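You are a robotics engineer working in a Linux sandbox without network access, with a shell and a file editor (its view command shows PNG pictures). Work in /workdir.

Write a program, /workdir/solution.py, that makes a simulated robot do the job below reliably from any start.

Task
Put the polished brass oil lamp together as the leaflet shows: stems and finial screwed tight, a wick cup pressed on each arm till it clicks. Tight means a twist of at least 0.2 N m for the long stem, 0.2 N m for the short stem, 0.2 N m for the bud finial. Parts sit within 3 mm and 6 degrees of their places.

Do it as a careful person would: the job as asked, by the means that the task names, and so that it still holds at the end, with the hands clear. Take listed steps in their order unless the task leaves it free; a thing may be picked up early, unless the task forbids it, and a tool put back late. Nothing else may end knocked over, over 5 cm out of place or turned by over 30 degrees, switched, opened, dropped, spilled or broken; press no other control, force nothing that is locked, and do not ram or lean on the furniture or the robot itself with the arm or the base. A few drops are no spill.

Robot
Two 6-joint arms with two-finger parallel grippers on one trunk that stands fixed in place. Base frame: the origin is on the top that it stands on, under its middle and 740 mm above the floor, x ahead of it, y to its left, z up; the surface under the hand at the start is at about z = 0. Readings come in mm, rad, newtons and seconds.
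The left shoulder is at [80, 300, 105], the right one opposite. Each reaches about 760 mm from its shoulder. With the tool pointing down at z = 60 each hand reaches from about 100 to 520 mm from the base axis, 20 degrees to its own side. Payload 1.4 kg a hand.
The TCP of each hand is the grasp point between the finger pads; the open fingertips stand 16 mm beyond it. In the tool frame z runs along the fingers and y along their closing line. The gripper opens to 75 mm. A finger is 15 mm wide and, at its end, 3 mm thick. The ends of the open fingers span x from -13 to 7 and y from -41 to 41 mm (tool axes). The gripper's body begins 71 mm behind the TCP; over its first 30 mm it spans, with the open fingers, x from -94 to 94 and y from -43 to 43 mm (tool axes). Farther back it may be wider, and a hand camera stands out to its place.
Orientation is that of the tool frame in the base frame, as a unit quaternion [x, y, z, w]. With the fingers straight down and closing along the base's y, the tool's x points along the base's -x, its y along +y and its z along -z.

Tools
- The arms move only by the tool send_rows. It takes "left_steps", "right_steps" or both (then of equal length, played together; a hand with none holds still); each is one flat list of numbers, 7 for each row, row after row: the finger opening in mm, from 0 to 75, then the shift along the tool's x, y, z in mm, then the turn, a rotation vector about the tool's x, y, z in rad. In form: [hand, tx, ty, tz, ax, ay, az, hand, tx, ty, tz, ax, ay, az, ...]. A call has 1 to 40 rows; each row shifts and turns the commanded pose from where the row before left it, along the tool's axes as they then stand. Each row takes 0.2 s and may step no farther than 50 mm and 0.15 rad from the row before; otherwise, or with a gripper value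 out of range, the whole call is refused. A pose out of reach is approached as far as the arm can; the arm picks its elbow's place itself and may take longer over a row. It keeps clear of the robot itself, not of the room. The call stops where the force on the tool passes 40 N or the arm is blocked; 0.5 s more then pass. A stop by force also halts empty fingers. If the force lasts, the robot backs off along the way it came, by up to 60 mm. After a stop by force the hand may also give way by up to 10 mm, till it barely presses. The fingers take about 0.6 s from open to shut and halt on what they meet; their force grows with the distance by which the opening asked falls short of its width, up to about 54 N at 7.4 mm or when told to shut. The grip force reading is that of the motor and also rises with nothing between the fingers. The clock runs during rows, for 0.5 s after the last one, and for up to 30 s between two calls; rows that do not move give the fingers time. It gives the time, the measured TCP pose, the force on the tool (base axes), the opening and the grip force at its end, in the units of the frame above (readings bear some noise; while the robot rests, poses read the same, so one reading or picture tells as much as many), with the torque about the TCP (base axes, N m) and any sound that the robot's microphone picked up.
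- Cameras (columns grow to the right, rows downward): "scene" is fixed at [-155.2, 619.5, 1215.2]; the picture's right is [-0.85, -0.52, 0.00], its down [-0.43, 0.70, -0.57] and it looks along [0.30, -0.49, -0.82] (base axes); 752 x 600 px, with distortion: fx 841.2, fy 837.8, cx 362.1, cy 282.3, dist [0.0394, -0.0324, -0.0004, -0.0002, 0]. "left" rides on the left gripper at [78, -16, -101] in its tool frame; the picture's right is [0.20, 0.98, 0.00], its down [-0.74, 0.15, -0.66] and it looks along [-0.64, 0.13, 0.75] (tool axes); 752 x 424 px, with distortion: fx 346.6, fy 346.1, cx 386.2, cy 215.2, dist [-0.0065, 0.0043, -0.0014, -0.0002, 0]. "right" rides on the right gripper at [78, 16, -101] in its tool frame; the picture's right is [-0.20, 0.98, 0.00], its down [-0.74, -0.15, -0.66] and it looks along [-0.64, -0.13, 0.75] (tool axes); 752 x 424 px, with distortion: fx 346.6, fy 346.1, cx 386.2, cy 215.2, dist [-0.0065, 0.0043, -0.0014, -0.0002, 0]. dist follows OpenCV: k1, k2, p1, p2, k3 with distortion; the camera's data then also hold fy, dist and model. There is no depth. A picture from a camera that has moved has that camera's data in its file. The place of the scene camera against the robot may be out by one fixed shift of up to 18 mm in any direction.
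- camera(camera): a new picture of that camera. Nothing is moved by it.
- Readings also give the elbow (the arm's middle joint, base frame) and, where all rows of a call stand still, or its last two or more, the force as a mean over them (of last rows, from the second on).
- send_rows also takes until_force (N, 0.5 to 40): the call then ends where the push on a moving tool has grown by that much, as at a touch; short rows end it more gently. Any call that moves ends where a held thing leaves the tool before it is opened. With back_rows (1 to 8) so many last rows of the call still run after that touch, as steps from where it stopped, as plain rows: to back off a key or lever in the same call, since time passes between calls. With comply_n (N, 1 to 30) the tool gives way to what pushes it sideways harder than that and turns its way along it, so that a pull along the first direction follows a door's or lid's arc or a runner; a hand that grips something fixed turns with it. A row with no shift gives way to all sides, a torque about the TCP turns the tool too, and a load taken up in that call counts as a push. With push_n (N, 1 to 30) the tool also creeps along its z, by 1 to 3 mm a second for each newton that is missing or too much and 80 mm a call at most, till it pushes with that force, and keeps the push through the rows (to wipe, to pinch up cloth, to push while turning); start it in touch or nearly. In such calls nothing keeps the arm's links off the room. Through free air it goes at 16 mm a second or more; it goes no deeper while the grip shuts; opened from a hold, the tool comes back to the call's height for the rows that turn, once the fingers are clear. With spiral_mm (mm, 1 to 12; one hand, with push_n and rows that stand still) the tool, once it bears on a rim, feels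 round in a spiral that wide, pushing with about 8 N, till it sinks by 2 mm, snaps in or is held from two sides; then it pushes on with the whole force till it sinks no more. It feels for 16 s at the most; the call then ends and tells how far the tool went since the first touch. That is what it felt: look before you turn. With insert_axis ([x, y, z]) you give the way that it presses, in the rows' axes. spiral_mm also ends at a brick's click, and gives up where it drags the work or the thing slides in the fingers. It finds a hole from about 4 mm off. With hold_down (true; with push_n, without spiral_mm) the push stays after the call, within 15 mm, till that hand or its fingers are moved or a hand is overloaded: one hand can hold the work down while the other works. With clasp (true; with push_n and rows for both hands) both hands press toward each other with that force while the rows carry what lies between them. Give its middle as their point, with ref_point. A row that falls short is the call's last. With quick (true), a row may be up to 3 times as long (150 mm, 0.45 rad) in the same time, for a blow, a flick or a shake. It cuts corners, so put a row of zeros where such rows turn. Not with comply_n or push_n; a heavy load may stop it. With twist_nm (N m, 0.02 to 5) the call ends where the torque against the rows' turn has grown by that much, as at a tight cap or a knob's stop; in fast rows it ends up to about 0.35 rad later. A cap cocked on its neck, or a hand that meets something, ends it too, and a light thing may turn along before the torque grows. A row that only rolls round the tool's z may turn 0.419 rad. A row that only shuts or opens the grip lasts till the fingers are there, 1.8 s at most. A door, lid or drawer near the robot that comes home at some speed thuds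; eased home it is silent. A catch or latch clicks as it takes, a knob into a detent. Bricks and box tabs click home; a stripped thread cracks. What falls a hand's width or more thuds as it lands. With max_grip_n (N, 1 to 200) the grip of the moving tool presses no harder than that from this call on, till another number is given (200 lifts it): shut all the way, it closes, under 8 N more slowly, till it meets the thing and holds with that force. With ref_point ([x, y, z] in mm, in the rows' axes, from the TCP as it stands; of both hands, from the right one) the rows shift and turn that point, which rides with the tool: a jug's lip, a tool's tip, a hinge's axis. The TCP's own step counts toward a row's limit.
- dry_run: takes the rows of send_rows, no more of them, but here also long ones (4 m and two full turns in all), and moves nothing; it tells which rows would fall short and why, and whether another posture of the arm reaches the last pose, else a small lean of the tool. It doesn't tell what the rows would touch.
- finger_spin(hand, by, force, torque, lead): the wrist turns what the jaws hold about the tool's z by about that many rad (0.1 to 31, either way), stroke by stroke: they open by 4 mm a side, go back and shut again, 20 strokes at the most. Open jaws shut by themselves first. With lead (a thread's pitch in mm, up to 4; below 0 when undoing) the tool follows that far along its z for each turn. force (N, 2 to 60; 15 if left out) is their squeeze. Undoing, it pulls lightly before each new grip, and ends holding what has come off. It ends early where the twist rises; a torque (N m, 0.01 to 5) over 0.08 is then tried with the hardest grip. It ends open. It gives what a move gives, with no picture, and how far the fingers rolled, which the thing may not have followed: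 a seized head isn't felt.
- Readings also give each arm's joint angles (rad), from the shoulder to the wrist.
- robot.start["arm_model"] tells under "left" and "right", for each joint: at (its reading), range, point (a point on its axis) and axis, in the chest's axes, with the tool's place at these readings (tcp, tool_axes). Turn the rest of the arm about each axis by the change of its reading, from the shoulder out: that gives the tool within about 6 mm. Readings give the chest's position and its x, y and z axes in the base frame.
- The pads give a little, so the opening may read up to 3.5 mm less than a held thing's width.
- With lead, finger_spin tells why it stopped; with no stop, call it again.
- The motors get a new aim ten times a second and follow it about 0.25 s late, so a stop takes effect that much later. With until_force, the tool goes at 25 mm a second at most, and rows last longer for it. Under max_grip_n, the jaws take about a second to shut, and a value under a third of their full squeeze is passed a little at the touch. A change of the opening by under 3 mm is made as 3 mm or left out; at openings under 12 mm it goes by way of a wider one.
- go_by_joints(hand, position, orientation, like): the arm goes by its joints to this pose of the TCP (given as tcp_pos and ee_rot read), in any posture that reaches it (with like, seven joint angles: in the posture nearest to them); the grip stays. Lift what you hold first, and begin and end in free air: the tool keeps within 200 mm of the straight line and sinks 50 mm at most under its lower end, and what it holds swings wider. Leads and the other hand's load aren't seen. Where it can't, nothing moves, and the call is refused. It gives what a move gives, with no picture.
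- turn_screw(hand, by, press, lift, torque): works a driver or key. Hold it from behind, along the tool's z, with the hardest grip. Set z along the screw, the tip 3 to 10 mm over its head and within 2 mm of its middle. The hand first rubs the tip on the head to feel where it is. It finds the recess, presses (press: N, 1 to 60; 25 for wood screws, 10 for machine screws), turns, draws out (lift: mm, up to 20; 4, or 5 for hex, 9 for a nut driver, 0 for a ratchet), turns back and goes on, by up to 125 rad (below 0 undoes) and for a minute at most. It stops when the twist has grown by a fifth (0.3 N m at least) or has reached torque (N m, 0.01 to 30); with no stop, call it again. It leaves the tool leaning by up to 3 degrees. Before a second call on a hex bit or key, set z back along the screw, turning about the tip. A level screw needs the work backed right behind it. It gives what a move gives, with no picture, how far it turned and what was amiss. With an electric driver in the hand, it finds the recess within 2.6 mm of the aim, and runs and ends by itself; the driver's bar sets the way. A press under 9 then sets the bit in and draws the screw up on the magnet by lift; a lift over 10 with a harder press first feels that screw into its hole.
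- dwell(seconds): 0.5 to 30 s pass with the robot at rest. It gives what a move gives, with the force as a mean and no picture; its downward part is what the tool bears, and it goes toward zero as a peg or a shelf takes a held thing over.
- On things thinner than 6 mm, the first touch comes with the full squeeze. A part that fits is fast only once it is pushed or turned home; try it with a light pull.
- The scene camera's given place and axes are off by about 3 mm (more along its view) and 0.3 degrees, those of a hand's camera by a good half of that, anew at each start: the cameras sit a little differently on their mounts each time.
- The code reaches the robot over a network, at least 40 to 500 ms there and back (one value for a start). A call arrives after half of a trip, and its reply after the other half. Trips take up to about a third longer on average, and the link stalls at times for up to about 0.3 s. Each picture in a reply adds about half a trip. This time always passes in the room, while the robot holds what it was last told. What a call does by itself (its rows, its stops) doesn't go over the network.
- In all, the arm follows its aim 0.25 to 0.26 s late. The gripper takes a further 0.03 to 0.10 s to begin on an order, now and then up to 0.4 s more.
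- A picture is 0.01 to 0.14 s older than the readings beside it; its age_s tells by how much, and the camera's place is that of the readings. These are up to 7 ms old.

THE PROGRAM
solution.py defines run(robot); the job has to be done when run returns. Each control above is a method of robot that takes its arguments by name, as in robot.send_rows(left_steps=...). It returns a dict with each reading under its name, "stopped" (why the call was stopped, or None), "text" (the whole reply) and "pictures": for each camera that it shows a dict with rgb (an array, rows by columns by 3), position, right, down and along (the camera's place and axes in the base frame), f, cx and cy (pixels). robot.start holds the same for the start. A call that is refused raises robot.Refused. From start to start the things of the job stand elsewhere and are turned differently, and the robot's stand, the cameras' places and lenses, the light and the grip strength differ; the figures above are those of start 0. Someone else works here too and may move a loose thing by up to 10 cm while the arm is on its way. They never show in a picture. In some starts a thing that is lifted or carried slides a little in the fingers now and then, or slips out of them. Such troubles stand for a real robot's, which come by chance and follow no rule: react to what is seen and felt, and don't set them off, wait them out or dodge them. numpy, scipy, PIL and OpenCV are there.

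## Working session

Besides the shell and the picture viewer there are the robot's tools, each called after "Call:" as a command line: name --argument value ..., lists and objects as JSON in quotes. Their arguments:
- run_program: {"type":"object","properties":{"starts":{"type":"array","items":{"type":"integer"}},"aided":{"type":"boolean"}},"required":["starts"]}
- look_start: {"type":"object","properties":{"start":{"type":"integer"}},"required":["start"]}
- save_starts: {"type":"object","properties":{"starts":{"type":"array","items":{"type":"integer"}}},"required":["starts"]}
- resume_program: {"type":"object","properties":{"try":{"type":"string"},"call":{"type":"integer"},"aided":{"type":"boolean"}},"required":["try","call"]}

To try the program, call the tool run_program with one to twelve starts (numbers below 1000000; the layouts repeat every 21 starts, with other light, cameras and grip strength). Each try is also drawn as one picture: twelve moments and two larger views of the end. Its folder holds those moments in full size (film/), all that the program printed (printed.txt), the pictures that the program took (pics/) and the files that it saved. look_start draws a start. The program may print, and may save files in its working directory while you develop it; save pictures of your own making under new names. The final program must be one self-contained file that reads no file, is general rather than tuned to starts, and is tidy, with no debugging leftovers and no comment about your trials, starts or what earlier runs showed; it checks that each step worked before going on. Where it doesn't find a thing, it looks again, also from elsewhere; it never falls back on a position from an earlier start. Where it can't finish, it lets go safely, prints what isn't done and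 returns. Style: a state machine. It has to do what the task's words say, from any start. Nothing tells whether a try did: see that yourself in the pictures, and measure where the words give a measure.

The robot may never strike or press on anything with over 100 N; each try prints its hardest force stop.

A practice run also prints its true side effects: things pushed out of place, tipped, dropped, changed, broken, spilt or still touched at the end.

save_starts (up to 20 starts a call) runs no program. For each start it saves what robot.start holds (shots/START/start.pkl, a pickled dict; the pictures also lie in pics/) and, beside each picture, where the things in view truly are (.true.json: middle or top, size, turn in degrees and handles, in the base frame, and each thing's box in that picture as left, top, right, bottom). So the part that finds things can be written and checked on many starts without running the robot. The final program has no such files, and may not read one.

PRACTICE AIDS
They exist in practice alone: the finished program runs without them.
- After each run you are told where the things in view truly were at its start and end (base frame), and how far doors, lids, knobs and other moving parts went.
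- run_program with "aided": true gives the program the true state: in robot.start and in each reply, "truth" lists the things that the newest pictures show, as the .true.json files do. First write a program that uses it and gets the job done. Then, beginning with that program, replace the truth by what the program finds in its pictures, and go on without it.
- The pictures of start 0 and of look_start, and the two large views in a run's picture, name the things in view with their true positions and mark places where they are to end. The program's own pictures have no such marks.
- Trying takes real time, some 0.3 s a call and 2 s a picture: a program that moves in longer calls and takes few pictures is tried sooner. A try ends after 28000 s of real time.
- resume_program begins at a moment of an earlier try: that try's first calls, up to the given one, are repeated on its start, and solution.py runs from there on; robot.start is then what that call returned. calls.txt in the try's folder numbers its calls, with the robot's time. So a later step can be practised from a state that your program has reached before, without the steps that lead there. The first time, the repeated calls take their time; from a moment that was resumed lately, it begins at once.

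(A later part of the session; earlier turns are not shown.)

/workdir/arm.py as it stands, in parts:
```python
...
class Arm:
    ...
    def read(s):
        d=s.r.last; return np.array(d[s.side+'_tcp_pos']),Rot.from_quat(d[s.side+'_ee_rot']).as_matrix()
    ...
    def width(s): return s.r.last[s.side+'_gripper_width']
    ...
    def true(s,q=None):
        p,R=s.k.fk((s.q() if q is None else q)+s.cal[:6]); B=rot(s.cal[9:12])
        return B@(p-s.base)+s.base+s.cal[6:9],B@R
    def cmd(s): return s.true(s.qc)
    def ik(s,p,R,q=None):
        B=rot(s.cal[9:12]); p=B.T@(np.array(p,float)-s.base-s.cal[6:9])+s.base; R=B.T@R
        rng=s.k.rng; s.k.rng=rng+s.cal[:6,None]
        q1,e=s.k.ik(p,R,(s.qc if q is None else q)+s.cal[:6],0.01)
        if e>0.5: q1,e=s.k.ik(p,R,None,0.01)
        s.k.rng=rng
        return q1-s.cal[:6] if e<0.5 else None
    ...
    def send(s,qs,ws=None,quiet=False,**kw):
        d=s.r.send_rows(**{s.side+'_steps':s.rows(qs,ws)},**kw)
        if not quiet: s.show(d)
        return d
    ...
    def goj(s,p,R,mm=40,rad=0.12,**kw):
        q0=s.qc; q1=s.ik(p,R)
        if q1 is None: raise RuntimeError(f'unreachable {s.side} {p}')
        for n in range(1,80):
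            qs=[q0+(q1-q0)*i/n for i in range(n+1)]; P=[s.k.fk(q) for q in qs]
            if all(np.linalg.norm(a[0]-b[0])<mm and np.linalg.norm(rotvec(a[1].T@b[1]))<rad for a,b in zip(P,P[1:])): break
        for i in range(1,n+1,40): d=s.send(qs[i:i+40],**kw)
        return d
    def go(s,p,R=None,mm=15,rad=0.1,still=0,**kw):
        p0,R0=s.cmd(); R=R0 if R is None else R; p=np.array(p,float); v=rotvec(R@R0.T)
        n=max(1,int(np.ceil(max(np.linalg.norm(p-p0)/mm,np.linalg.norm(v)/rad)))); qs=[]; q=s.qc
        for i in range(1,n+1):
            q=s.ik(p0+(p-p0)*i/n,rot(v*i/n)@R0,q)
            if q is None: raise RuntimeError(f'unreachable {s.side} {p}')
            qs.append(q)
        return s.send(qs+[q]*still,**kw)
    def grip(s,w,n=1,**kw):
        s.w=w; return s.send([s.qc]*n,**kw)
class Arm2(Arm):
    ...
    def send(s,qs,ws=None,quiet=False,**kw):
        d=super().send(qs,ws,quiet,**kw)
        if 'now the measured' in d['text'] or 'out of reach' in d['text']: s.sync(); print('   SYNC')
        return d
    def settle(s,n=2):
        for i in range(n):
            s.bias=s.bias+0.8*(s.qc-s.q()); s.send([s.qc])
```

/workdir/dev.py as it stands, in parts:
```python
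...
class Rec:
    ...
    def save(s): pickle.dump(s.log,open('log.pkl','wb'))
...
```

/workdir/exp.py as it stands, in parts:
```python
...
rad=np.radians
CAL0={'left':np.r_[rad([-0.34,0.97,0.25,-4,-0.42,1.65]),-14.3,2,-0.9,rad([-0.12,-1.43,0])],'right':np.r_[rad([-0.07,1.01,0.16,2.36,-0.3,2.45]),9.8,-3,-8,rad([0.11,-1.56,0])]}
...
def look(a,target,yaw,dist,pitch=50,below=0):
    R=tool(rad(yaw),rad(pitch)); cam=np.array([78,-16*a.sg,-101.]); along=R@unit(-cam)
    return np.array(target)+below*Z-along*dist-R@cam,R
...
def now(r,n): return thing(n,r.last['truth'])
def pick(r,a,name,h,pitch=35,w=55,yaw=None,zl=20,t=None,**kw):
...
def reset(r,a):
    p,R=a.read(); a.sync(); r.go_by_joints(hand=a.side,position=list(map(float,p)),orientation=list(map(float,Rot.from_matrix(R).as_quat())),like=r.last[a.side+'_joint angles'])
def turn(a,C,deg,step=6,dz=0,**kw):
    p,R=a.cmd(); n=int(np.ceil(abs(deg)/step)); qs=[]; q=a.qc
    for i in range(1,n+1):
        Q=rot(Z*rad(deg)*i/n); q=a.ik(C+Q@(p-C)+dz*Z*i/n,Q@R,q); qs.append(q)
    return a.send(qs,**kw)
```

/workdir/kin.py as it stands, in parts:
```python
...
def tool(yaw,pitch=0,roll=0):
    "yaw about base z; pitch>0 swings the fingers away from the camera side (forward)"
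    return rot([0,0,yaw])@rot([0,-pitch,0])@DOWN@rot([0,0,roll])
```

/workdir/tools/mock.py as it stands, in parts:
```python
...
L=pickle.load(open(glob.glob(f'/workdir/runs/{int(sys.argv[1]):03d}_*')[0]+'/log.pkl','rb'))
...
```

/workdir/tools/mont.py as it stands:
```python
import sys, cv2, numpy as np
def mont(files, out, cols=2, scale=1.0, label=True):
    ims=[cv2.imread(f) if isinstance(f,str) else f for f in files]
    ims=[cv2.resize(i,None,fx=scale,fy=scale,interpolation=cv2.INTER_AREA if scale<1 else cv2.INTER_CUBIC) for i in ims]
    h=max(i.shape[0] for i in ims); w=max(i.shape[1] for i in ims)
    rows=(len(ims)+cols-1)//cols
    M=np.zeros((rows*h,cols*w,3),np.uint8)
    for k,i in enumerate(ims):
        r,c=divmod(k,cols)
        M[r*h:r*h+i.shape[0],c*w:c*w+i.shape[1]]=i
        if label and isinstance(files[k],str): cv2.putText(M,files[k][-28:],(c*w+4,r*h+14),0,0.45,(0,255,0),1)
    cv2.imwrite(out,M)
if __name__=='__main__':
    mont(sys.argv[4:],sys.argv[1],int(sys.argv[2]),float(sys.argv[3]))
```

```bash
cd /workdir && cut -c1-200 runs/014_start0/printed.txt | head -60
```

```text
2 l 117.3 at [320.4  47.6  93.7] err [-0.4 -0.2  0.2] [-0.1  0.2 -0.1] F [-0.4, 0.3, 0.1] [-0.01, -0.01, 0.04] w 49.8 0.0
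       [('lamp f', [321.0, 39.0, 46.0], -5.0, 0), ('large ', [322.0, 39.0, 68.0], 35.0, 0), ('long s', [321.0, 39.0, 137.0], 108.0, 0)]
3 l 118.7 at [321.5  38.6  92.2] err [-0.5 -0.4  0.2] [-0.3  0.   0.1] F [-1.5, 1.4, -0.5] [-0.07, 0.04, 0.0] w 49.8 0.0
       [('lamp f', [321.0, 39.0, 46.0], -5.0, 0), ('large ', [322.0, 39.0, 68.0], 35.0, 0), ('long s', [321.0, 39.0, 137.0], 108.0, 0)]
4 l 122.6 at [322.4  39.7  91.5] err [ 0.4  0.7 -0.5] [-0.2 -0.2  0. ] F [0.0, 2.3, -1.0] [-0.02, 0.03, 0.0] w 49.8 0.0
5 l 123.9 at [322.5  39.3  91.8] err [ 0.5  0.3 -0.2] [-0.2 -0.1  0.1] F [-0.5, 0.3, 0.3] [0.01, 0.01, -0.01] w 29.1 54.0
6 l 127.0 at [323.6  37.4  93. ] err [ 1.6 -1.6  1. ] [ 0.3 -0.6 -0.2] F [0.3, 0.2, 0.5] [0.12, -0.02, 0.02] w 28.3 54.2
       [('lamp f', [321.0, 39.0, 46.0], -5.0, 0), ('large ', [322.0, 39.0, 68.0], 35.0, 0), ('long s', [321.0, 39.0, 137.0], 60.0, 0)]
7 l 129.9 at [322.7  38.3  92. ] err [ 0.7 -0.7 -0. ] [-0.2 -0.8 -0. ] F [-3.3, -1.3, 1.3] [0.13, -0.02, 0.08] w 28.1 53.7
       [('lamp f', [321.0, 39.0, 46.0], -5.0, 0), ('large ', [322.0, 39.0, 68.0], 35.0, 0), ('long s', [321.0, 39.0, 137.0], 6.0, 0)]
8 l 131.2 at [321.9  38.8  91.6] err [-0.1 -0.3 -0.4] [ 0.  -0.5 -0.1] F [-0.1, 0.3, -1.3] [-0.02, -0.01, 0.01] w 50.2 0.1
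10 l 136.8 at [322.3  39.5  92. ] err [0.4 0.5 0. ] [-0.3 -0.1  0.2] F [-0.5, 1.1, 0.1] [-0.13, -0.04, -0.03] w 28.7 53.7
11 l 139.7 at [323.4  39.2  93.1] err [1.4 0.2 1.1] [ 0.2 -0.2  0.2] F [0.0, -1.0, 0.5] [0.0, -0.15, 0.08] w 28.3 53.7
       [('lamp f', [321.0, 39.0, 46.0], -5.0, 0), ('large ', [322.0, 39.0, 68.0], 35.0, 0), ('long s', [321.0, 39.0, 137.0], -47.0, 0)]
12 l 142.6 at [322.4  39.5  92.3] err [0.4 0.5 0.3] [ 0.2 -0.7  0. ] F [-2.2, 0.5, -0.1] [0.02, -0.09, 0.03] w 28.3 54.4
       [('lamp f', [321.0, 39.0, 46.0], -5.0, 0), ('large ', [322.0, 39.0, 68.0], 35.0, 0), ('long s', [321.0, 39.0, 136.0], -101.0, 0)]
13 l 143.9 at [322.1  39.5  91.2] err [ 0.   0.5 -0.8] [ 0.  -0.2 -0. ] F [-0.6, -0.6, -0.1] [0.03, -0.02, 0.01] w 50.4 0.1
15 l 148.9 at [322.6  39.4  91.9] err [ 0.6  0.4 -0.2] [-0.1 -0.  -0.3] F [-0.2, 1.8, -0.4] [-0.08, -0.01, -0.06] w 28.3 53.9
16 l 151.8 at [323.2  38.8  92.5] err [ 1.2 -0.2  0.4] [ 0.5 -0.  -0.2] F [-2.5, 0.2, 3.0] [0.0, -0.22, 0.08] w 28.3 53.9
       [('lamp f', [321.0, 39.0, 46.0], -5.0, 0), ('large ', [322.0, 39.0, 68.0], 35.0, 0), ('long s', [321.0, 39.0, 136.0], -154.0, 0)]
17 l 154.7 at [322.5  39.1  92.4] err [0.4 0.  0.4] [ 0.1 -0.9 -0. ] F [-3.1, 0.6, -0.3] [-0.02, -0.19, -0.05] w 28.3 53.8
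       [('lamp f', [321.0, 39.0, 46.0], -5.0, 0), ('large ', [322.0, 39.0, 68.0], 35.0, 0), ('long s', [321.0, 39.0, 136.0], 151.0, 0)]
18 l 156.1 at [322.6  39.6  91.4] err [ 0.6  0.6 -0.6] [ 0.1 -0.4 -0.2] F [-0.2, -0.6, -0.1] [0.01, -0.06, 0.0] w 50.4 0.0
20 l 161.3 at [322.5  39.4  92.2] err [0.6 0.3 0.1] [-0.3 -0.  -0. ] F [-0.3, -1.4, 0.5] [0.02, 0.04, -0.02] w 28.3 54.3
21 l 164.2 at [323.7  39.5  92.8] err [1.7 0.4 0.7] [ 0.1 -0.3  0.3] F [0.6, -2.3, 0.9] [0.1, 0.1, 0.07] w 28.3 53.8
       [('lamp f', [321.0, 39.0, 46.0], -5.0, 0), ('large ', [322.0, 39.0, 68.0], 35.0, 0), ('long s', [321.0, 39.0, 136.0], 97.0, 0)]
22 l 167.1 at [322.3  39.2  92.1] err [0.2 0.2 0.1] [ 0.1 -0.5  0.1] F [-3.6, 1.2, -0.3] [-0.04, -0.17, 0.03] w 28.3 53.6
       [('lamp f', [321.0, 39.0, 46.0], -5.0, 0), ('large ', [322.0, 39.0, 68.0], 35.0, 0), ('long s', [321.0, 39.0, 136.0], 43.0, 0)]
23 l 168.4 at [322.7  39.1  92.2] err [ 0.6 -0.   0.2] [ 0.  -0.7  0.1] F [-1.0, -0.5, 0.6] [0.02, -0.03, 0.02] w 50.4 0.0
25 l 173.8 at [322.2  39.2  91.2] err [ 0.3  0.1 -0.9] [-0.2  0.2  0. ] F [0.0, 1.6, -0.1] [-0.09, -0.02, -0.04] w 28.5 54.0
26 l 176.8 at [323.5  39.6  91.6] err [ 1.5  0.5 -0.4] [ 0.3 -0.3 -0.1] F [-0.2, -0.7, 1.2] [0.15, -0.08, 0.03] w 28.3 54.5
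       [('lamp f', [321.0, 39.0, 46.0], -5.0, 0), ('large ', [322.0, 39.0, 68.0], 35.0, 0), ('long s', [321.0, 39.0, 135.0], -11.0, 0)]
27 l 179.7 at [322.4  39.8  90.8] err [ 0.3  0.7 -1.3] [ 0.4 -0.6 -0.4] F [-0.9, -0.3, 0.7] [0.13, -0.18, -0.02] w 28.3 54.0
       [('lamp f', [321.0, 39.0, 46.0], -5.0, 0), ('large ', [321.0, 39.0, 68.0], 35.0, 0), ('long s', [321.0, 39.0, 135.0], -65.0, 0)]
28 l 180.9 at [322.1  39.2  91.3] err [ 0.   0.1 -0.7] [ 0.2 -0.3 -0.2] F [-0.4, -0.4, -0.9] [0.01, 0.0, 0.01] w 50.4 0.1
30 l 186.0 at [322.9  40.1  90.7] err [ 1.1  1.  -1.4] [0.  0.2 0.2] F [1.1, 0.3, 0.4] [0.02, 0.01, -0.03] w 28.3 53.6
31 l 189.0 at [323.5  39.2  91.9] err [ 1.5  0.  -0.1] [ 0.2 -0.3  0.1] F [-2.5, 0.0, 0.1] [0.16, -0.24, 0.06] w 28.1 54.2
       [('lamp f', [321.0, 39.0, 46.0], -5.0, 0), ('large ', [321.0, 39.0, 68.0], 35.0, 0), ('long s', [321.0, 39.0, 135.0], -118.0, 0)]
32 l 191.9 at [322.8  39.   91.6] err [ 0.7 -0.  -0.5] [ 0.1 -0.7 -0. ] F [-3.5, -0.2, -0.4] [0.08, -0.19, 0.03] w 28.1 54.1
       [('lamp f', [321.0, 39.0, 46.0], -5.0, 0), ('large ', [321.0, 39.0, 68.0], 35.0, 0), ('long s', [321.0, 39.0, 135.0], -173.0, 0)]
33 l 193.2 at [322.3  39.1  91.1] err [ 0.2  0.  -1. ] [-0.2 -0.4 -0.1] F [-1.0, -1.0, -1.0] [0.05, -0.03, 0.0] w 50.2 0.0
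35 l 198.3 at [322.9  39.5  91.9] err [ 1.   0.4 -0.2] [-0.1  0.3  0.2] F [-1.1, 0.7, 0.7] [-0.14, -0.06, -0.05] w 28.7 54.0
36 l 201.2 at [323.5  39.2  92.2] err [1.6 0.1 0.1] [0.3 0.  0.2] F [2.8, -2.7, 0.4] [-0.02, 0.04, 0.03] w 28.5 54.2
       [('lamp f', [321.0, 39.0, 46.0], -5.0, 0), ('large ', [321.0, 39.0, 68.0], 35.0, 0), ('long s', [321.0, 39.0, 135.0], 133.0, 0)]
37 l 204.1 at [323.   39.4  92.1] err [ 0.9  0.2 -0. ] [ 0.  -0.5 -0.1] F [-2.8, 0.8, -0.6] [0.0, -0.2, 0.04] w 28.5 54.7
       [('lamp f', [321.0, 39.0, 46.0], -5.0, 0), ('large ', [321.0, 39.0, 68.0], 35.0, 0), ('long s', [321.0, 39.0, 134.0], 78.0, 0)]
38 l 205.4 at [323.   39.3  92. ] err [ 0.9  0.2 -0.1] [-0.  -0.5  0.1] F [0.4, -0.3, 0.8] [0.0, -0.04, 0.03] w 50.4 0.0
40 l 210.3 at [322.4  39.6  91.7] err [ 0.6  0.5 -0.4] [-0.2  0.  -0.1] F [0.6, 0.4, -0.2] [0.01, 0.04, -0.04] w 28.5 54.4
41 l 213.3 at [323.9  39.   92.1] err [ 1.9 -0.2  0.1] [ 0.2 -0.2  0.2] F [-1.0, -0.3, 1.5] [0.12, -0.06, 0.07] w 28.3 53.9
       [('lamp f', [321.0, 39.0, 46.0], -5.0, 0), ('large ', [321.0, 39.0, 68.0], 35.0, 0), ('long s', [321.0, 39.0, 134.0], 26.0, 0)]
42 l 216.1 at [322.7  38.7  92.6] err [ 0.6 -0.5  0.5] [ 0.1 -0.6 -0.1] F [-2.9, 1.1, 0.1] [-0.06, -0.21, 0.02] w 28.3 54.3
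       [('lamp f', [321.0, 39.0, 46.0], -5.0, 0), ('large ', [321.0, 39.0, 68.0], 35.0, 0), ('long s', [321.0, 39.0, 134.0], -29.0, 0)]
43 l 217.3 at [322.8  39.6  91.3] err [ 0.7  0.5 -0.8] [0.  0.1 0.1] F [-0.9, -1.1, 0.9] [-0.01, 0.01, -0.03] w 50.4 0.0
45 l 222.8 at [323.7  39.7  92. ] err [ 1.9  0.6 -0.1] [-0.2  0.2  0.1] F [-0.1, -1.4, 0.3] [0.05, 0.08, -0.03] w 28.5 54.1
46 l 225.7 at [323.9  38.6  92.2] err [ 2.  -0.6  0.1] [ 0.  -0.3 -0.2] F [-0.9, 0.2, 0.2] [-0.01, -0.07, 0.06] w 28.3 53.8
       [('lamp f', [321.0, 39.0, 46.0], -5.0, 0), ('large ', [321.0, 39.0, 68.0], 35.0, 0), ('long s', [321.0, 39.0, 134.0], -84.0, 0)]
47 l 228.6 at [322.2  38.3  92.2] err [ 0.  -0.8  0.1] [ 0.  -0.5 -0.5] F [0.2, -0.9, -1.0] [-0.06, -0.1, 0.03] w 28.3 53.5
       [('lamp f', [321.0, 39.0, 46.0], -5.0, 0), ('large ', [321.0, 39.0, 68.0], 35.0, 0), ('long s', [321.0, 39.0, 134.0], -139.0, 0)]
48 l 229.9 at [322.8  39.2  92. ] err [ 0.6  0.1 -0.2] [ 0.1 -0.2 -0.2] F [-1.1, 0.8, -0.9] [0.01, -0.06, -0.02] w 50.4 0.1
50 l 235.3 at [323.3  39.8  91.6] err [ 1.5  0.7 -0.5] [-0.5  0.2 -0. ] F [-0.1, 1.3, 0.5] [-0.17, -0.05, -0.05] w 28.7 53.3
```

```bash
cd /workdir
cat >> exp.py <<'E'
def s2(r,*N): print('      ',[(t['name'][:8],t['centre'],t['yaw'],t['tilt']) for t in r.last['truth'] if any(n in t['name'] for n in N)])
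def centre(r,a,name,xy,tol=0.8):
    for i in range(5):
        t=now(r,name) if isinstance(name,str) else name(); c=np.array(t['centre']); e=np.r_[xy-c[:2],0]; print('       centre',c,t['tilt'])
        if np.abs(e).max()<tol or r.last['text']=='': break
        assert np.abs(e).max()<20
        a.go(a.cmd()[0]+e*0.8)
def wiggle(a,rad_=3,n=16):
    p,R=a.cmd(); qs=[a.ik(p+rad_*np.sin(np.pi*(i+1)/n)*np.array([np.cos(i*1.05),np.sin(i*1.05),0]),R) for i in range(n)]
    a.send(qs)
def home(a): a.goj([330,300*a.sg,220],tool(0,rad(40)),quiet=True)
def footxy(r): return np.r_[now(r,'foot')['centre'][:2],0]
E
cat > solution.py <<'E'
import sys,os
sys.path.insert(0,'/workdir')
from exp import *
def thread(r,a,o,name,h,top,z,yaw,pitch=35):
    F=footxy(r)
    o.goj(*look(o,F+top*Z,-60*o.sg,300,pitch=45,below=20),quiet=True)
    a.goj(np.r_[a.cmd()[0][:2],h+top+30],tool(rad(yaw/2),rad(pitch)),quiet=True)
    a.goj(F+(h+top+25)*Z,tool(rad(yaw),rad(pitch))); a.go(F+(h+top+6)*Z); a.settle(1); centre(r,a,name,F[:2])
    r.camera(camera='left'); r.camera(camera='right')
    a.go(a.cmd()[0]-14*Z,mm=2); s2(r,name)
    if a.true()[0][2]-a.cmd()[0][2]>5: wiggle(a); s2(r,name)
    a.go(np.r_[a.cmd()[0][:2],h+z-3],mm=4); s2(r,name,'foot')
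    a.bias*=0; a.go(np.r_[a.cmd()[0][:2],h+z],quiet=True); a.grip(50,quiet=True); s2(r,name); a.go(np.r_[a.cmd()[0][:2],top+35],quiet=True); r.camera(camera=o.side)
    home(a); home(o)
def run(robot):
    r=Rec(robot)
    try:
        A={s:Arm2(r,s,CAL0[s]) for s in CAL0}; L,R=A['left'],A['right']
        L.w=50; reset(r,L); reset(r,R); F=footxy(r)
        L.go(L.cmd()[0]+[0,50,30]); home(L); home(R)
        pick(r,R,'ring',24)
        thread(r,R,L,'ring',24,185,130,50)
        pick(r,L,'small bead',17)
        thread(r,L,R,'small bead',17,185,155,-45)
    finally:
        r.save()
E
python tools/mock.py 14 53 2>&1 | tail -3
```

```text
    if q1 is None: raise RuntimeError(f'unreachable {s.side} {p}')
                   ^^^^^^^^^^^^^^^^^^^^^^^^^^^^^^^^^^^^^^^^^^^^^^^
RuntimeError: unreachable left [521.  40. 232.]
```

Call:
resume_program --try "014_start0" --call 135 --aided true

```text
start 0: the program crashed; ended at 321 s after 45 calls; force stops 0; side effects: lp bead is still touched; picture: runs/015_start0/film.png
truly, at the start (base frame, mm): lamp foot middle [322.0, 39.0, 46.0], turned -5.0 degrees; wide drip dish middle [280.0, 282.0, 10.0], turned -4.0 degrees; large bead middle [391.0, 246.0, 14.0], turned 72.0 degrees; five-armed ring middle [468.0, -250.0, 12.0], turned -15.0 degrees; small bead middle [521.0, 40.0, 10.0], turned 86.0 degrees; small star dish middle [494.0, 138.0, 11.0], turned 105.0 degrees; long stem middle [86.0, 106.0, 14.0], turned -46.0 degrees; short stem middle [291.0, -87.0, 13.0], turned -163.0 degrees; bud finial middle [456.0, -431.0, 13.0], turned -61.0 degrees; wick cup middle [321.0, -250.0, 11.0], turned 125.0 degrees; wick cup middle [146.0, -51.0, 11.0], turned 23.0 degrees; wick cup middle [225.0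, -223.0, 11.0], turned -63.0 degrees; wick cup middle [366.0, -472.0, 11.0], turned 112.0 degrees; wick cup middle [299.0, -389.0, 11.0], turned 164.0 degrees; leaflet middle [689.0, -51.0, 133.0], turned -88.0 degrees
truly, at the end (base frame, mm): lamp foot middle [323.0, 42.0, 46.0], turned -9.0 degrees; wide drip dish middle [323.0, 42.0, 44.0], turned -48.0 degrees; large bead middle [323.0, 42.0, 68.0], turned 31.0 degrees; five-armed ring middle [351.0, 74.0, 56.0], turned 13.0 degrees; small bead middle [519.0, 39.0, 189.0], turned 84.0 degrees; small star dish middle [494.0, 138.0, 11.0], turned 105.0 degrees; long stem middle [323.0, 42.0, 133.0], turned 130.0 degrees; short stem middle [291.0, -87.0, 13.0], turned -163.0 degrees; bud finial middle [456.0, -431.0, 13.0], turned -61.0 degrees; wick cup middle [321.0, -250.0, 11.0], turned 125.0 degrees; wick cup middle [146.0, -51.0, 11.0], turned 23.0 degrees; wick cup middle [225.0, -223.0, 11.0], turned -63.0 degrees; wick cup middle [366.0, -472.0, 11.0], turned 112.0 degrees; leaflet middle [689.0, -51.0, 133.0], turned -88.0 degrees
2.0, 197.0], 20.0, 4)]
28 r 288.6 at [318.8  48.7 210.9] err [1.5 2.  9.9] [ 1.2 -1.1 -0. ] F [-0.1, -1.1, -1.9] [-0.02, 0.01, 0.01] w 24.5 54.2
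       [('five-arm', [323.0, 43.0, 197.0], 19.0, 4)]
29 r 292.1 at [325.2  61.2 174.2] err [ 7.9 14.5 23.2] [ 4.7 -3.3  0.4] F [1.4, 2.2, -0.2] [0.0, -0.03, 0.04] w 24.3 54.2
       [('lamp foo', [323.0, 42.0, 46.0], -9.0, 0), ('five-arm', [329.0, 57.0, 164.0], 13.0, 24)]
   SYNC
       [('five-arm', [351.0, 74.0, 56.0], 13.0, 0)]
==== pick small bead
36 l 306.7 at [518.8  40.8 204.4] err [-2.2  0.8  4.5] [-0.2 -0.5 -0.1] F [6.1, -3.5, 2.7] [0.01, 0.05, -0.01] w 55.3 0.0
37 l 308.4 at [523.   39.9  73.5] err [ 2.  -0.1  6.5] [-0.2 -0.5  0.2] F [2.2, -1.7, 1.5] [0.03, 0.06, 0.0] w 55.3 0.1
38 l 310.1 at [523.   40.5  21.6] err [2.  0.5 4.6] [-0.1 -0.3  0.2] F [3.8, -1.9, 1.8] [0.06, 0.19, -0.03] w 55.3 0.1
39 l 311.6 at [521.8  39.6  19.7] err [ 0.8 -0.4  2.7] [-0.1 -0.1  0. ] F [0.0, -0.4, 1.7] [0.02, 0.04, -0.01] w 28.1 53.8
    TRUE small bead [520.0, 39.0, 10.0] yaw 85.0 tilt 0 {'foot_top_z': [0.0, 20.0]}
40 l 313.3 at [517.2  41.7  57.4] err [-3.8  1.7 -9.6] [0.7 1.3 0.1] F [0.4, -0.7, -2.7] [-0.03, -0.02, 0.01] w 28.1 54.0
41 l 314.3 at [520.7  38.8  67.5] err [-0.3 -1.2  0.5] [ 0.2  0.  -0.1] F [-3.8, 1.4, -1.4] [0.0, -0.04, -0.04] w 28.1 53.4
42 l 315.5 at [521.9  40.9  67.5] err [0.9 0.9 0.5] [0.1 0.1 0.1] F [-0.8, 0.5, -2.0] [-0.01, -0.05, 0.01] w 28.1 53.9
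    TRUE small bead [519.0, 39.0, 58.0] yaw 85.0 tilt 1 {'foot_top_z': [47.0, 68.0]}
bias [ -2.93 -10.28  -3.    -8.3   -2.2   -1.1 ]
44 l 317.8 at [520.5  39.5 201.4] err [-0.5 -0.5  1.4] [-0.   0.2  0.1] F [-1.8, 1.5, -2.9] [-0.05, -0.03, -0.02] w 28.1 54.1
Traceback (most recent call last):
  File "solution.py", line 24, in run
    thread(r,L,R,'small bead',17,185,155,-45)
    ~~~~~~^^^^^^^^^^^^^^^^^^^^^^^^^^^^^^^^^^^
  File "solution.py", line 7, in thread
    a.goj(np.r_[a.cmd()[0][:2],h+top+30],tool(rad(yaw/2),rad(pitch)),quiet=True)
    ~~~~~^^^^^^^^^^^^^^^^^^^^^^^^^^^^^^^^^^^^^^^^^^^^^^^^^^^^^^^^^^^^^^^^^^^^^^^
  File "/workdir/arm.py", line 43, in goj
    if q1 is None: raise RuntimeError(f'unreachable {s.side} {p}')
                   ^^^^^^^^^^^^^^^^^^^^^^^^^^^^^^^^^^^^^^^^^^^^^^^
RuntimeError: unreachable left [521.  40. 232.]
```

```bash
cd /workdir && cut -c1-200 runs/015_start0/printed.txt | head -32; tail -1 runs/015_start0/calls.txt
```

```text
3 l 246.4 at [324.6  90.4 119. ] err [ 0.3  0.2 -3.1] [0.4 0.4 0.1] F [-3.4, -0.1, -1.3] [0.0, 0.02, 0.03] w 50.2 0.0
==== pick ring
6 r 255.4 at [ 464.1 -249.1  198.2] err [-3.9  0.9 -1.8] [-0.1  0.1 -0.1] F [-3.2, -1.3, -3.9] [0.01, 0.01, -0.01] w 54.9 0.0
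7 r 257.1 at [ 465.8 -248.7   73.7] err [-2.2  1.3 -0.3] [-0.1 -0.2  0.1] F [2.4, 0.2, 1.5] [0.0, 0.03, 0.02] w 54.9 0.0
8 r 258.9 at [ 468.  -249.7   25.9] err [0.  0.3 1.9] [ 0.  -0.4 -0.1] F [0.6, -0.1, 1.0] [0.02, 0.06, 0.0] w 54.9 0.0
9 r 260.2 at [ 467.5 -249.3   25.7] err [-0.5  0.7  1.7] [ 0.2 -0.2 -0. ] F [-0.9, 0.3, 1.3] [-0.03, 0.02, 0.0] w 25.5 54.0
    TRUE five-armed ring [468.0, -253.0, 12.0] yaw -15.0 tilt 0 {'foot_top_z': [0.0, 24.0]}
10 r 261.8 at [ 456.5 -251.2   60.1] err [-11.5  -1.2 -13.9] [-0.2  3.1 -0. ] F [-1.6, 0.4, -4.1] [0.03, -0.06, -0.02] w 24.5 53.9
11 r 262.9 at [ 464.9 -249.8   70.7] err [-3.1  0.2 -3.3] [-0.3  1.   0.1] F [4.0, 0.0, -2.1] [0.03, 0.07, -0.01] w 24.5 54.1
12 r 264.0 at [ 466.2 -250.8   71.2] err [-1.8 -0.8 -2.8] [-0.1  0.8 -0. ] F [0.9, 0.3, -2.6] [-0.01, 0.01, -0.02] w 24.5 54.2
    TRUE five-armed ring [465.0, -255.0, 57.0] yaw -23.0 tilt 2 {'foot_top_z': [42.0, 72.0]}
bias [ -2.17 -13.59 -17.5  -27.46  -0.69  -0.74]
14 r 266.4 at [ 466.8 -250.2  198.4] err [-1.2 -0.2 -1.6] [-0.   0.6 -0. ] F [3.0, 0.2, -1.0] [0.01, 0.06, 0.03] w 24.5 54.2
17 r 273.3 at [322.4  41.2 235.8] err [-0.6 -0.8  1.8] [ 0.3 -0.   0.1] F [-2.7, -2.7, -5.6] [0.04, -0.03, 0.01] w 24.5 54.2
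18 r 274.6 at [322.6  41.3 212.1] err [-0.4 -0.7 -2.9] [-0.3  0.5  0. ] F [2.4, 4.0, 0.2] [-0.02, 0.07, 0.02] w 24.5 54.0
19 r 275.6 at [323.4  41.6 218.9] err [ 0.4 -0.4  3.9] [ 0.2 -0.2  0.2] F [2.5, 2.2, -0.5] [-0.02, 0.03, 0.0] w 24.5 53.7
       centre [326.  37. 204.] 3
20 r 276.7 at [321.4  43.5 218.3] err [ 0.9 -2.5  3.3] [ 0.  -0.3  0.1] F [-1.2, -2.4, -4.6] [-0.02, 0.01, 0.01] w 24.5 54.1
       centre [326.  38. 205.] 3
21 r 277.8 at [319.4  48.7 218.6] err [ 1.3 -0.5  3.6] [ 0.3 -0.3 -0.1] F [-3.1, -4.6, -6.2] [-0.03, 0.04, 0.03] w 24.5 53.9
       centre [324.  43. 205.] 3
22 r 279.0 at [319.3  48.6 219. ] err [1.9 0.3 4. ] [ 0.4 -0.3 -0.2] F [0.3, -0.5, -3.7] [0.0, 0.0, 0.02] w 24.5 54.3
       centre [323.  43. 205.] 3
23 r 280.1 at [319.2  48.9 218.5] err [1.9 1.3 3.5] [ 0.4 -0.3 -0.1] F [0.4, 0.9, -1.4] [-0.02, -0.02, 0.0] w 24.5 54.3
       centre [323.  43. 204.] 3
24 r 281.2 at [319.3  47.5 215.9] err [2.  0.7 0.9] [ 0.1 -0.1 -0.2] F [0.4, 0.5, -3.2] [-0.02, -0.01, 0.0] w 24.5 53.5
27 r 284.6 at [318.6  47.3 211.1] err [ 1.3  0.5 10.1] [ 1.1 -0.9 -0.1] F [1.1, 1.1, 1.3] [-0.05, 0.03, 0.0] w 24.5 53.9
       [('five-arm', [323.0, 42.0, 197.0], 20.0, 4)]
28 r 288.6 at [318.8  48.7 210.9] err [1.5 2.  9.9] [ 1.2 -1.1 -0. ] F [-0.1, -1.1, -1.9] [-0.02, 0.01, 0.01] w 24.5 54.2
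       [('five-arm', [323.0, 43.0, 197.0], 19.0, 4)]
29 r 292.1 at [325.2  61.2 174.2] err [ 7.9 14.5 23.2] [ 4.7 -3.3  0.4] F [1.4, 2.2, -0.2] [0.0, -0.03, 0.04] w 24.3 54.2
       [('lamp foo', [323.0, 42.0, 46.0], -9.0, 0), ('five-arm', [329.0, 57.0, 164.0], 13.0, 24)]
180 320.5 s send_rows
```

```bash
cd /workdir && ls runs/015_start0/pics/*.png; python tools/mont.py my/m1.jpg 2 1 $(ls runs/015_start0/pics/*.png | head -4)
```

```text
runs/015_start0/pics/184_right.png
runs/015_start0/pics/197_left.png
runs/015_start0/pics/198_right.png
runs/015_start0/pics/206_left.png
runs/015_start0/pics/217_left.png
```

View /workdir/my/m1.jpg

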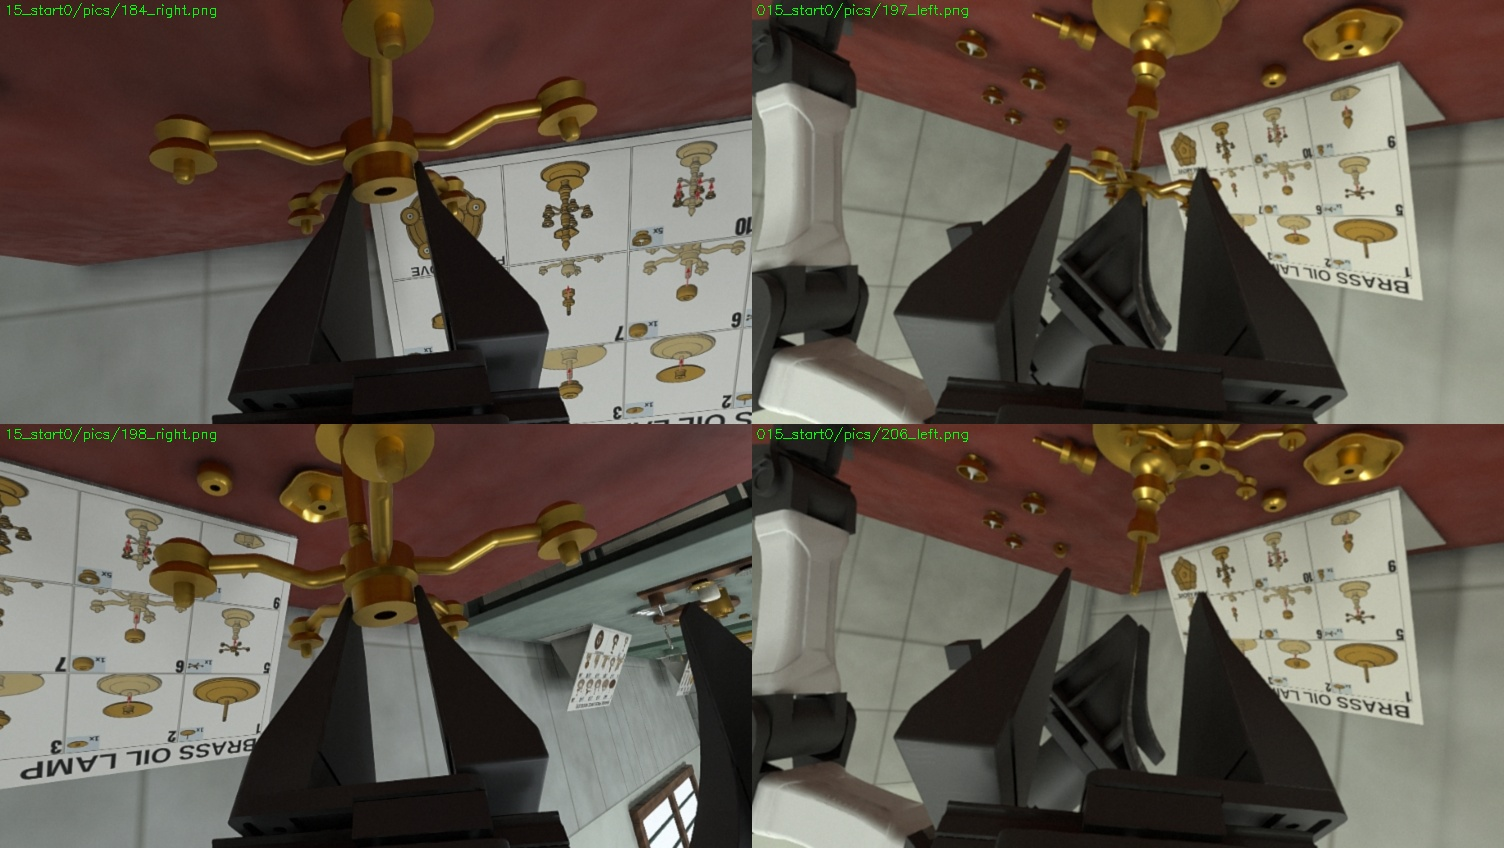

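```bash
cd /workdir && cat > solution.py <<'E'
import sys,os
sys.path.insert(0,'/workdir')
from exp import *
def thread(r,a,o,name,h,top,z,yaw,pitch=35,off=(0,0),there=False):
    F=footxy(r)
    if not there:
        o.goj(*look(o,F+top*Z,-60*o.sg,300,pitch=45,below=20),quiet=True)
        a.goj([380,150*a.sg,h+top+30],tool(rad(yaw/2),rad(pitch+10)),quiet=True)
    a.goj(F+(h+top+25)*Z,tool(rad(yaw),rad(pitch))); a.settle(1); a.go(F+(h+top+6)*Z); a.settle(1); centre(r,a,name,F[:2]+off)
    r.camera(camera='left'); r.camera(camera='right')
    a.go(a.cmd()[0]-14*Z,mm=2); s2(r,name)
    if a.true()[0][2]-a.cmd()[0][2]>5: wiggle(a,5,24); s2(r,name)
    assert a.true()[0][2]-a.cmd()[0][2]<7
    a.go(np.r_[a.cmd()[0][:2],h+z-3],mm=4); s2(r,name,'foot')
    a.bias*=0; a.go(np.r_[a.cmd()[0][:2],h+z],quiet=True); a.grip(50,quiet=True); s2(r,name); a.go(np.r_[a.cmd()[0][:2],top+35],quiet=True); r.camera(camera=o.side)
    home(a); home(o)
def run(robot):
    r=Rec(robot)
    try:
        A={s:Arm2(r,s,CAL0[s]) for s in CAL0}; L,R=A['left'],A['right']
        L.w=50; R.w=0; reset(r,L); reset(r,R); F=footxy(r)
        thread(r,R,L,'ring',24,185,130,50,off=(3,-4),there=True)
        pick(r,L,'small bead',17)
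        thread(r,L,R,'small bead',17,185,155,-45)
    finally:
        r.save()
E
python tools/mock.py 15 17 2>&1 | tail -3
```

```text
mock ok
```

Call:
resume_program --try "015_start0" --call 152 --aided true

```text
start 0: the program ran to its end; ended at 350 s after 48 calls; force stops 0; side effects: none; picture: runs/016_start0/film.png
truly, at the start (base frame, mm): lamp foot middle [322.0, 39.0, 46.0], turned -5.0 degrees; wide drip dish middle [280.0, 282.0, 10.0], turned -4.0 degrees; large bead middle [391.0, 246.0, 14.0], turned 72.0 degrees; five-armed ring middle [468.0, -250.0, 12.0], turned -15.0 degrees; small bead middle [521.0, 40.0, 10.0], turned 86.0 degrees; small star dish middle [494.0, 138.0, 11.0], turned 105.0 degrees; long stem middle [86.0, 106.0, 14.0], turned -46.0 degrees; short stem middle [291.0, -87.0, 13.0], turned -163.0 degrees; bud finial middle [456.0, -431.0, 13.0], turned -61.0 degrees; wick cup middle [321.0, -250.0, 11.0], turned 125.0 degrees; wick cup middle [146.0, -51.0, 11.0], turned 23.0 degrees; wick cup middle [225.0, -223.0, 11.0], turned -63.0 degrees; wick cup middle [366.0, -472.0, 11.0], turned 112.0 degrees; wick cup middle [299.0, -389.0, 11.0], turned 164.0 degrees; leaflet middle [689.0, -51.0, 133.0], turned -88.0 degrees
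truly, at the end (base frame, mm): lamp foot middle [323.0, 42.0, 46.0], turned -9.0 degrees; wide drip dish middle [323.0, 42.0, 44.0], turned -48.0 degrees; large bead middle [323.0, 42.0, 68.0], turned 31.0 degrees; five-armed ring middle [325.0, 36.0, 144.0], turned 19.0 degrees; small bead middle [323.0, 43.0, 166.0], turned 65.0 degrees; small star dish middle [494.0, 138.0, 11.0], turned 105.0 degrees; long stem middle [323.0, 42.0, 133.0], turned 130.0 degrees; short stem middle [291.0, -87.0, 13.0], turned -163.0 degrees; bud finial middle [456.0, -431.0, 13.0], turned -61.0 degrees; wick cup middle [321.0, -250.0, 11.0], turned 125.0 degrees; wick cup middle [146.0, -51.0, 11.0], turned 23.0 degrees; wick cup middle [225.0, -223.0, 11.0], turned -63.0 degrees; wick cup middle [366.0, -472.0, 11.0], turned 112.0 degrees; wick cup middle [299.0, -389.0, 11.0], turned 164.0 degrees; leaflet middle [689.0, -51.0, 133.0], turned -88.0 degrees
F [0.8, -1.1, 0.5] [0.01, 0.0, 0.0] w 55.3 0.1
23 l 308.9 at [521.9  39.6  20.2] err [ 0.9 -0.4  3.2] [-0.1 -0.2 -0.1] F [-1.1, 0.6, 0.0] [0.0, 0.01, 0.01] w 28.1 53.4
    TRUE small bead [520.0, 38.0, 10.0] yaw 85.0 tilt 1 {'foot_top_z': [0.0, 20.0]}
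24 l 310.6 at [518.1  41.3  56.7] err [ -2.9   1.3 -10.3] [ 0.8  1.5 -0. ] F [-1.1, 0.0, -2.2] [-0.03, -0.07, -0.03] w 28.1 54.1
25 l 311.7 at [519.7  40.3  66.1] err [-1.3  0.3 -0.9] [ 0.2  0.3 -0. ] F [-3.7, 2.2, -2.0] [-0.02, -0.07, -0.02] w 28.1 54.0
26 l 312.8 at [521.1  39.5  67.9] err [ 0.1 -0.5  0.9] [-0.1 -0.2 -0.1] F [0.9, -0.9, -1.3] [-0.04, 0.0, -0.01] w 28.1 54.0
    TRUE small bead [519.0, 38.0, 57.0] yaw 85.0 tilt 1 {'foot_top_z': [47.0, 68.0]}
bias [ -1.33 -15.88   2.6  -15.5   -0.6    0.5 ]
28 l 315.1 at [521.8  39.  199.3] err [ 0.8 -1.  -0.7] [0.  0.1 0.1] F [-3.4, 1.9, -4.0] [0.0, -0.04, -0.01] w 28.1 54.2
31 l 321.8 at [321.8  42.5 228.4] err [-1.2  0.5  1.4] [-0.4 -0.5  0.1] F [-0.6, 1.1, -0.5] [0.01, 0.04, 0.01] w 28.1 53.9
32 l 322.9 at [324.   42.  227.8] err [ 1.  -0.   0.8] [-0.2 -0.2  0.4] F [-1.7, 0.8, -2.2] [0.0, -0.03, -0.01] w 28.1 53.5
33 l 324.2 at [324.1  42.2 208.3] err [1.1 0.2 0.3] [0.  0.1 0.4] F [2.5, -2.7, 1.5] [0.05, 0.02, 0.06] w 28.1 53.6
34 l 325.3 at [322.7  42.4 207.9] err [-0.3  0.4 -0.1] [-0.1  0.1 -0.2] F [-3.1, 2.5, -3.9] [-0.03, -0.09, 0.08] w 28.1 53.9
       centre [322.  42. 200.] 1
35 l 326.4 at [322.3  42.8 207.9] err [-1.5  0.8 -0.1] [-0.1  0.  -0.3] F [-0.8, 0.9, -0.7] [0.02, 0.04, 0.0] w 28.1 53.9
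       centre [322.  42. 200.] 1
36 l 327.4 at [323.1  42.1 207.9] err [-1.5  0.1 -0.1] [-0.1  0.  -0.3] F [-0.5, 1.0, -2.9] [0.02, 0.01, -0.02] w 28.1 53.8
       centre [322.  41. 201.] 1
37 l 328.6 at [324.2  43.  208.2] err [-1.2  0.2  0.2] [-0.1 -0.1 -0.3] F [-0.8, 0.0, -1.3] [0.01, -0.02, 0.01] w 28.1 54.1
       centre [323.  42. 201.] 1
40 l 331.9 at [325.2  42.9 201.2] err [-0.2  0.1  7.2] [-0.3 -0.2 -0.3] F [0.1, -1.0, 2.5] [0.04, 0.0, 0.04] w 28.1 54.4
       [('small be', [324.0, 42.0, 194.0], 68.0, 0)]
41 l 337.6 at [324.5  43.2 192.9] err [-0.9  0.4 -1.1] [ 0.1  0.3 -0.5] F [0.4, -0.9, -0.4] [0.01, -0.01, 0.03] w 27.9 53.8
       [('small be', [324.0, 42.0, 186.0], 65.0, 4)]
42 l 339.9 at [323.8  43.  174.4] err [-1.6  0.1  5.4] [-0.4 -0.  -0.5] F [0.8, -0.5, 2.3] [-0.02, 0.0, -0.02] w 27.9 54.2
       [('lamp foo', [323.0, 42.0, 46.0], -9.0, 0), ('small be', [323.0, 42.0, 167.0], 65.0, 3)]
       [('small be', [323.0, 43.0, 166.0], 65.0, 0)]
```

```bash
cd /workdir && cut -c1-200 runs/016_start0/printed.txt | head -22; tail -1 runs/016_start0/calls.txt
```

```text
3 r 276.6 at [318.9  36.7 223.5] err [ -4.1  -5.3 -10.5] [-2.2  1.9 -0.1] F [0.3, -1.1, -3.0] [0.03, 0.01, -0.01] w 24.5 54.4
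4 r 277.7 at [321.3  40.9 228.2] err [-1.7 -1.1 -5.7] [-1.1  0.9  0.1] F [-2.3, -3.7, -7.4] [0.08, -0.02, 0.02] w 24.5 53.8
5 r 279.0 at [322.1  42.2 210.6] err [-0.9  0.2 -4.4] [-0.9  0.7  0.1] F [1.8, 3.3, 0.4] [-0.03, 0.04, 0.01] w 24.5 53.8
6 r 280.1 at [323.7  41.5 212.6] err [ 0.7 -0.5 -2.4] [-0.3  0.3 -0.1] F [2.9, 5.0, 1.4] [-0.02, 0.02, -0.03] w 24.5 53.7
       centre [327.  37. 198.] 2
7 r 281.2 at [322.9  42.4 211.7] err [ 0.7 -0.4 -3.3] [-0.3  0.3  0.1] F [1.3, 1.2, -1.6] [-0.01, 0.06, -0.01] w 24.5 54.3
       centre [327.  37. 198.] 2
8 r 282.3 at [322.3  42.6 212.2] err [ 0.9 -1.  -2.8] [-0.4  0.3  0.1] F [0.7, 0.6, -2.4] [-0.03, 0.02, 0.05] w 24.5 54.0
       centre [327.  37. 198.] 2
9 r 283.4 at [321.6  43.7 212.4] err [ 1.  -0.7 -2.6] [-0.3  0.2  0.1] F [1.3, 0.5, -2.4] [-0.01, -0.01, 0.0] w 24.5 54.0
       centre [326.  38. 198.] 2
12 r 286.8 at [320.3  42.4 197. ] err [-0.3 -2.  -4. ] [-0.5  0.3  0.2] F [0.7, 1.3, -2.3] [-0.02, 0.03, 0.01] w 24.5 53.9
       [('five-arm', [324.0, 36.0, 183.0], 20.0, 2)]
13 r 290.2 at [321.6  42.5 158.2] err [ 1.  -1.9  7.2] [ 0.3 -0.5 -0.1] F [-0.4, -0.4, 0.6] [-0.09, 0.07, 0.0] w 24.5 54.3
       [('lamp foo', [323.0, 42.0, 46.0], -9.0, 0), ('five-arm', [325.0, 37.0, 144.0], 19.0, 1)]
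       [('five-arm', [325.0, 36.0, 144.0], 19.0, 0)]
==== pick small bead
20 l 304.0 at [518.3  39.9 205. ] err [-2.7 -0.1  5.1] [-0.3 -0.2  0.1] F [-3.0, 0.7, -1.1] [0.03, 0.01, -0.01] w 55.3 0.0
21 l 305.8 at [521.2  38.6  68.9] err [ 0.2 -1.4  1.9] [-0.1 -0.5 -0.1] F [3.8, -1.9, 1.0] [-0.02, 0.03, 0.0] w 55.3 0.0
22 l 307.5 at [521.9  40.   20.5] err [0.9 0.  3.5] [-0.  -0.3  0. ] F [0.8, -1.1, 0.5] [0.01, 0.0, 0.0] w 55.3 0.1
23 l 308.9 at [521.9  39.6  20.2] err [ 0.9 -0.4  3.2] [-0.1 -0.2 -0.1] F [-1.1, 0.6, 0.0] [0.0, 0.01, 0.01] w 28.1 53.4
    TRUE small bead [520.0, 38.0, 10.0] yaw 85.0 tilt 1 {'foot_top_z': [0.0, 20.0]}
200 349.9 s send_rows
```

```bash
cd /workdir; python - <<'E'
s=open('solution.py').read()
open('exp.py','a').write(s[s.index('def thread'):s.index('def run')])
E
cat >> exp.py <<'E'
def screwon(r,a,o,name,top,lean,y0,y1,spiral=False):
    F=footxy(r); t=now(r,name); c=np.array(t['centre']); yaw=rad(t['yaw']); Ln=t['size'][2]
    p=c+(6-Ln/2)*np.array([np.cos(yaw),np.sin(yaw),0]); p[2]=18; R=tool(yaw,rad(lean)); a.w=50; a.bias*=0
    a.goj([230,170*a.sg,120],tool(yaw/2,rad(10)),quiet=True)
    a.goj(p+50*Z,R,quiet=True); a.go(p); a.grip(0); a.go(p+50*Z); a.settle(1); s2(r,name); r.camera(camera=a.side)
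    a.goj([230,170*a.sg,120],tool(yaw/2,rad(10)),quiet=True)
    a.goj([350,200*a.sg,top+50],tool(0,rad(90+lean)),quiet=True); assert a.width()>5
    o.goj(*look(o,F+top*Z,-70*o.sg,330,pitch=45,below=20),quiet=True)
    a.goj(F+(top+50)*Z,tool(rad(y0-10),rad(90+lean))); a.settle(1); a.go(F+(top+14)*Z); a.settle(1); s2(r,name)
    centre(r,a,name,F[:2]); r.camera(camera='left'); r.camera(camera='right')
    if spiral:
        a.go(a.cmd()[0]+[2,2,-6]); a.send([a.qc]*3,push_n=8,spiral_mm=5,insert_axis=list(map(float,a.cmd()[1].T@-Z))); s2(r,name); reset(r,a)
    else:
        a.go(a.cmd()[0]-17*Z,mm=2); s2(r,name); wiggle(a,5,24); s2(r,name)
    turn(a,F,-60); s2(r,name); assert now(r,name)['foot_top_z'][0]<top-3
    a.bias*=0; a.go(F+(top+2)*Z); a.grip(50); s2(r,name); a.go(a.cmd()[0],tool(rad(y0-70),rad(55))); turn(a,F,70,8,quiet=True)
    for k in range(14):
        a.grip(0,quiet=True); d=turn(a,F,y1-y0,8,twist_nm=0.3); s2(r,name,'foot','ring')
        if d['stopped']: print(d['stopped']); break
        a.grip(50,quiet=True); turn(a,F,y0-y1,8,dz=-.38,quiet=True)
    a.grip(50); p,R=a.cmd(); a.go(p-80*R[:,2]); home(a); home(o)
E
cat > solution.py <<'E'
import sys,os
sys.path.insert(0,'/workdir')
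from exp import *
def run(robot):
    r=Rec(robot)
    try:
        A={s:Arm2(r,s,CAL0[s]) for s in CAL0}; L,R=A['left'],A['right']
        L.w=50; R.w=50; reset(r,L); reset(r,R); F=footxy(r)
        screwon(r,L,R,'short',185,-5,10,-100,True)
    finally:
        r.save()
E
python tools/mock.py 16 48 2>&1 | tail -8
```

```text
mock ok
```

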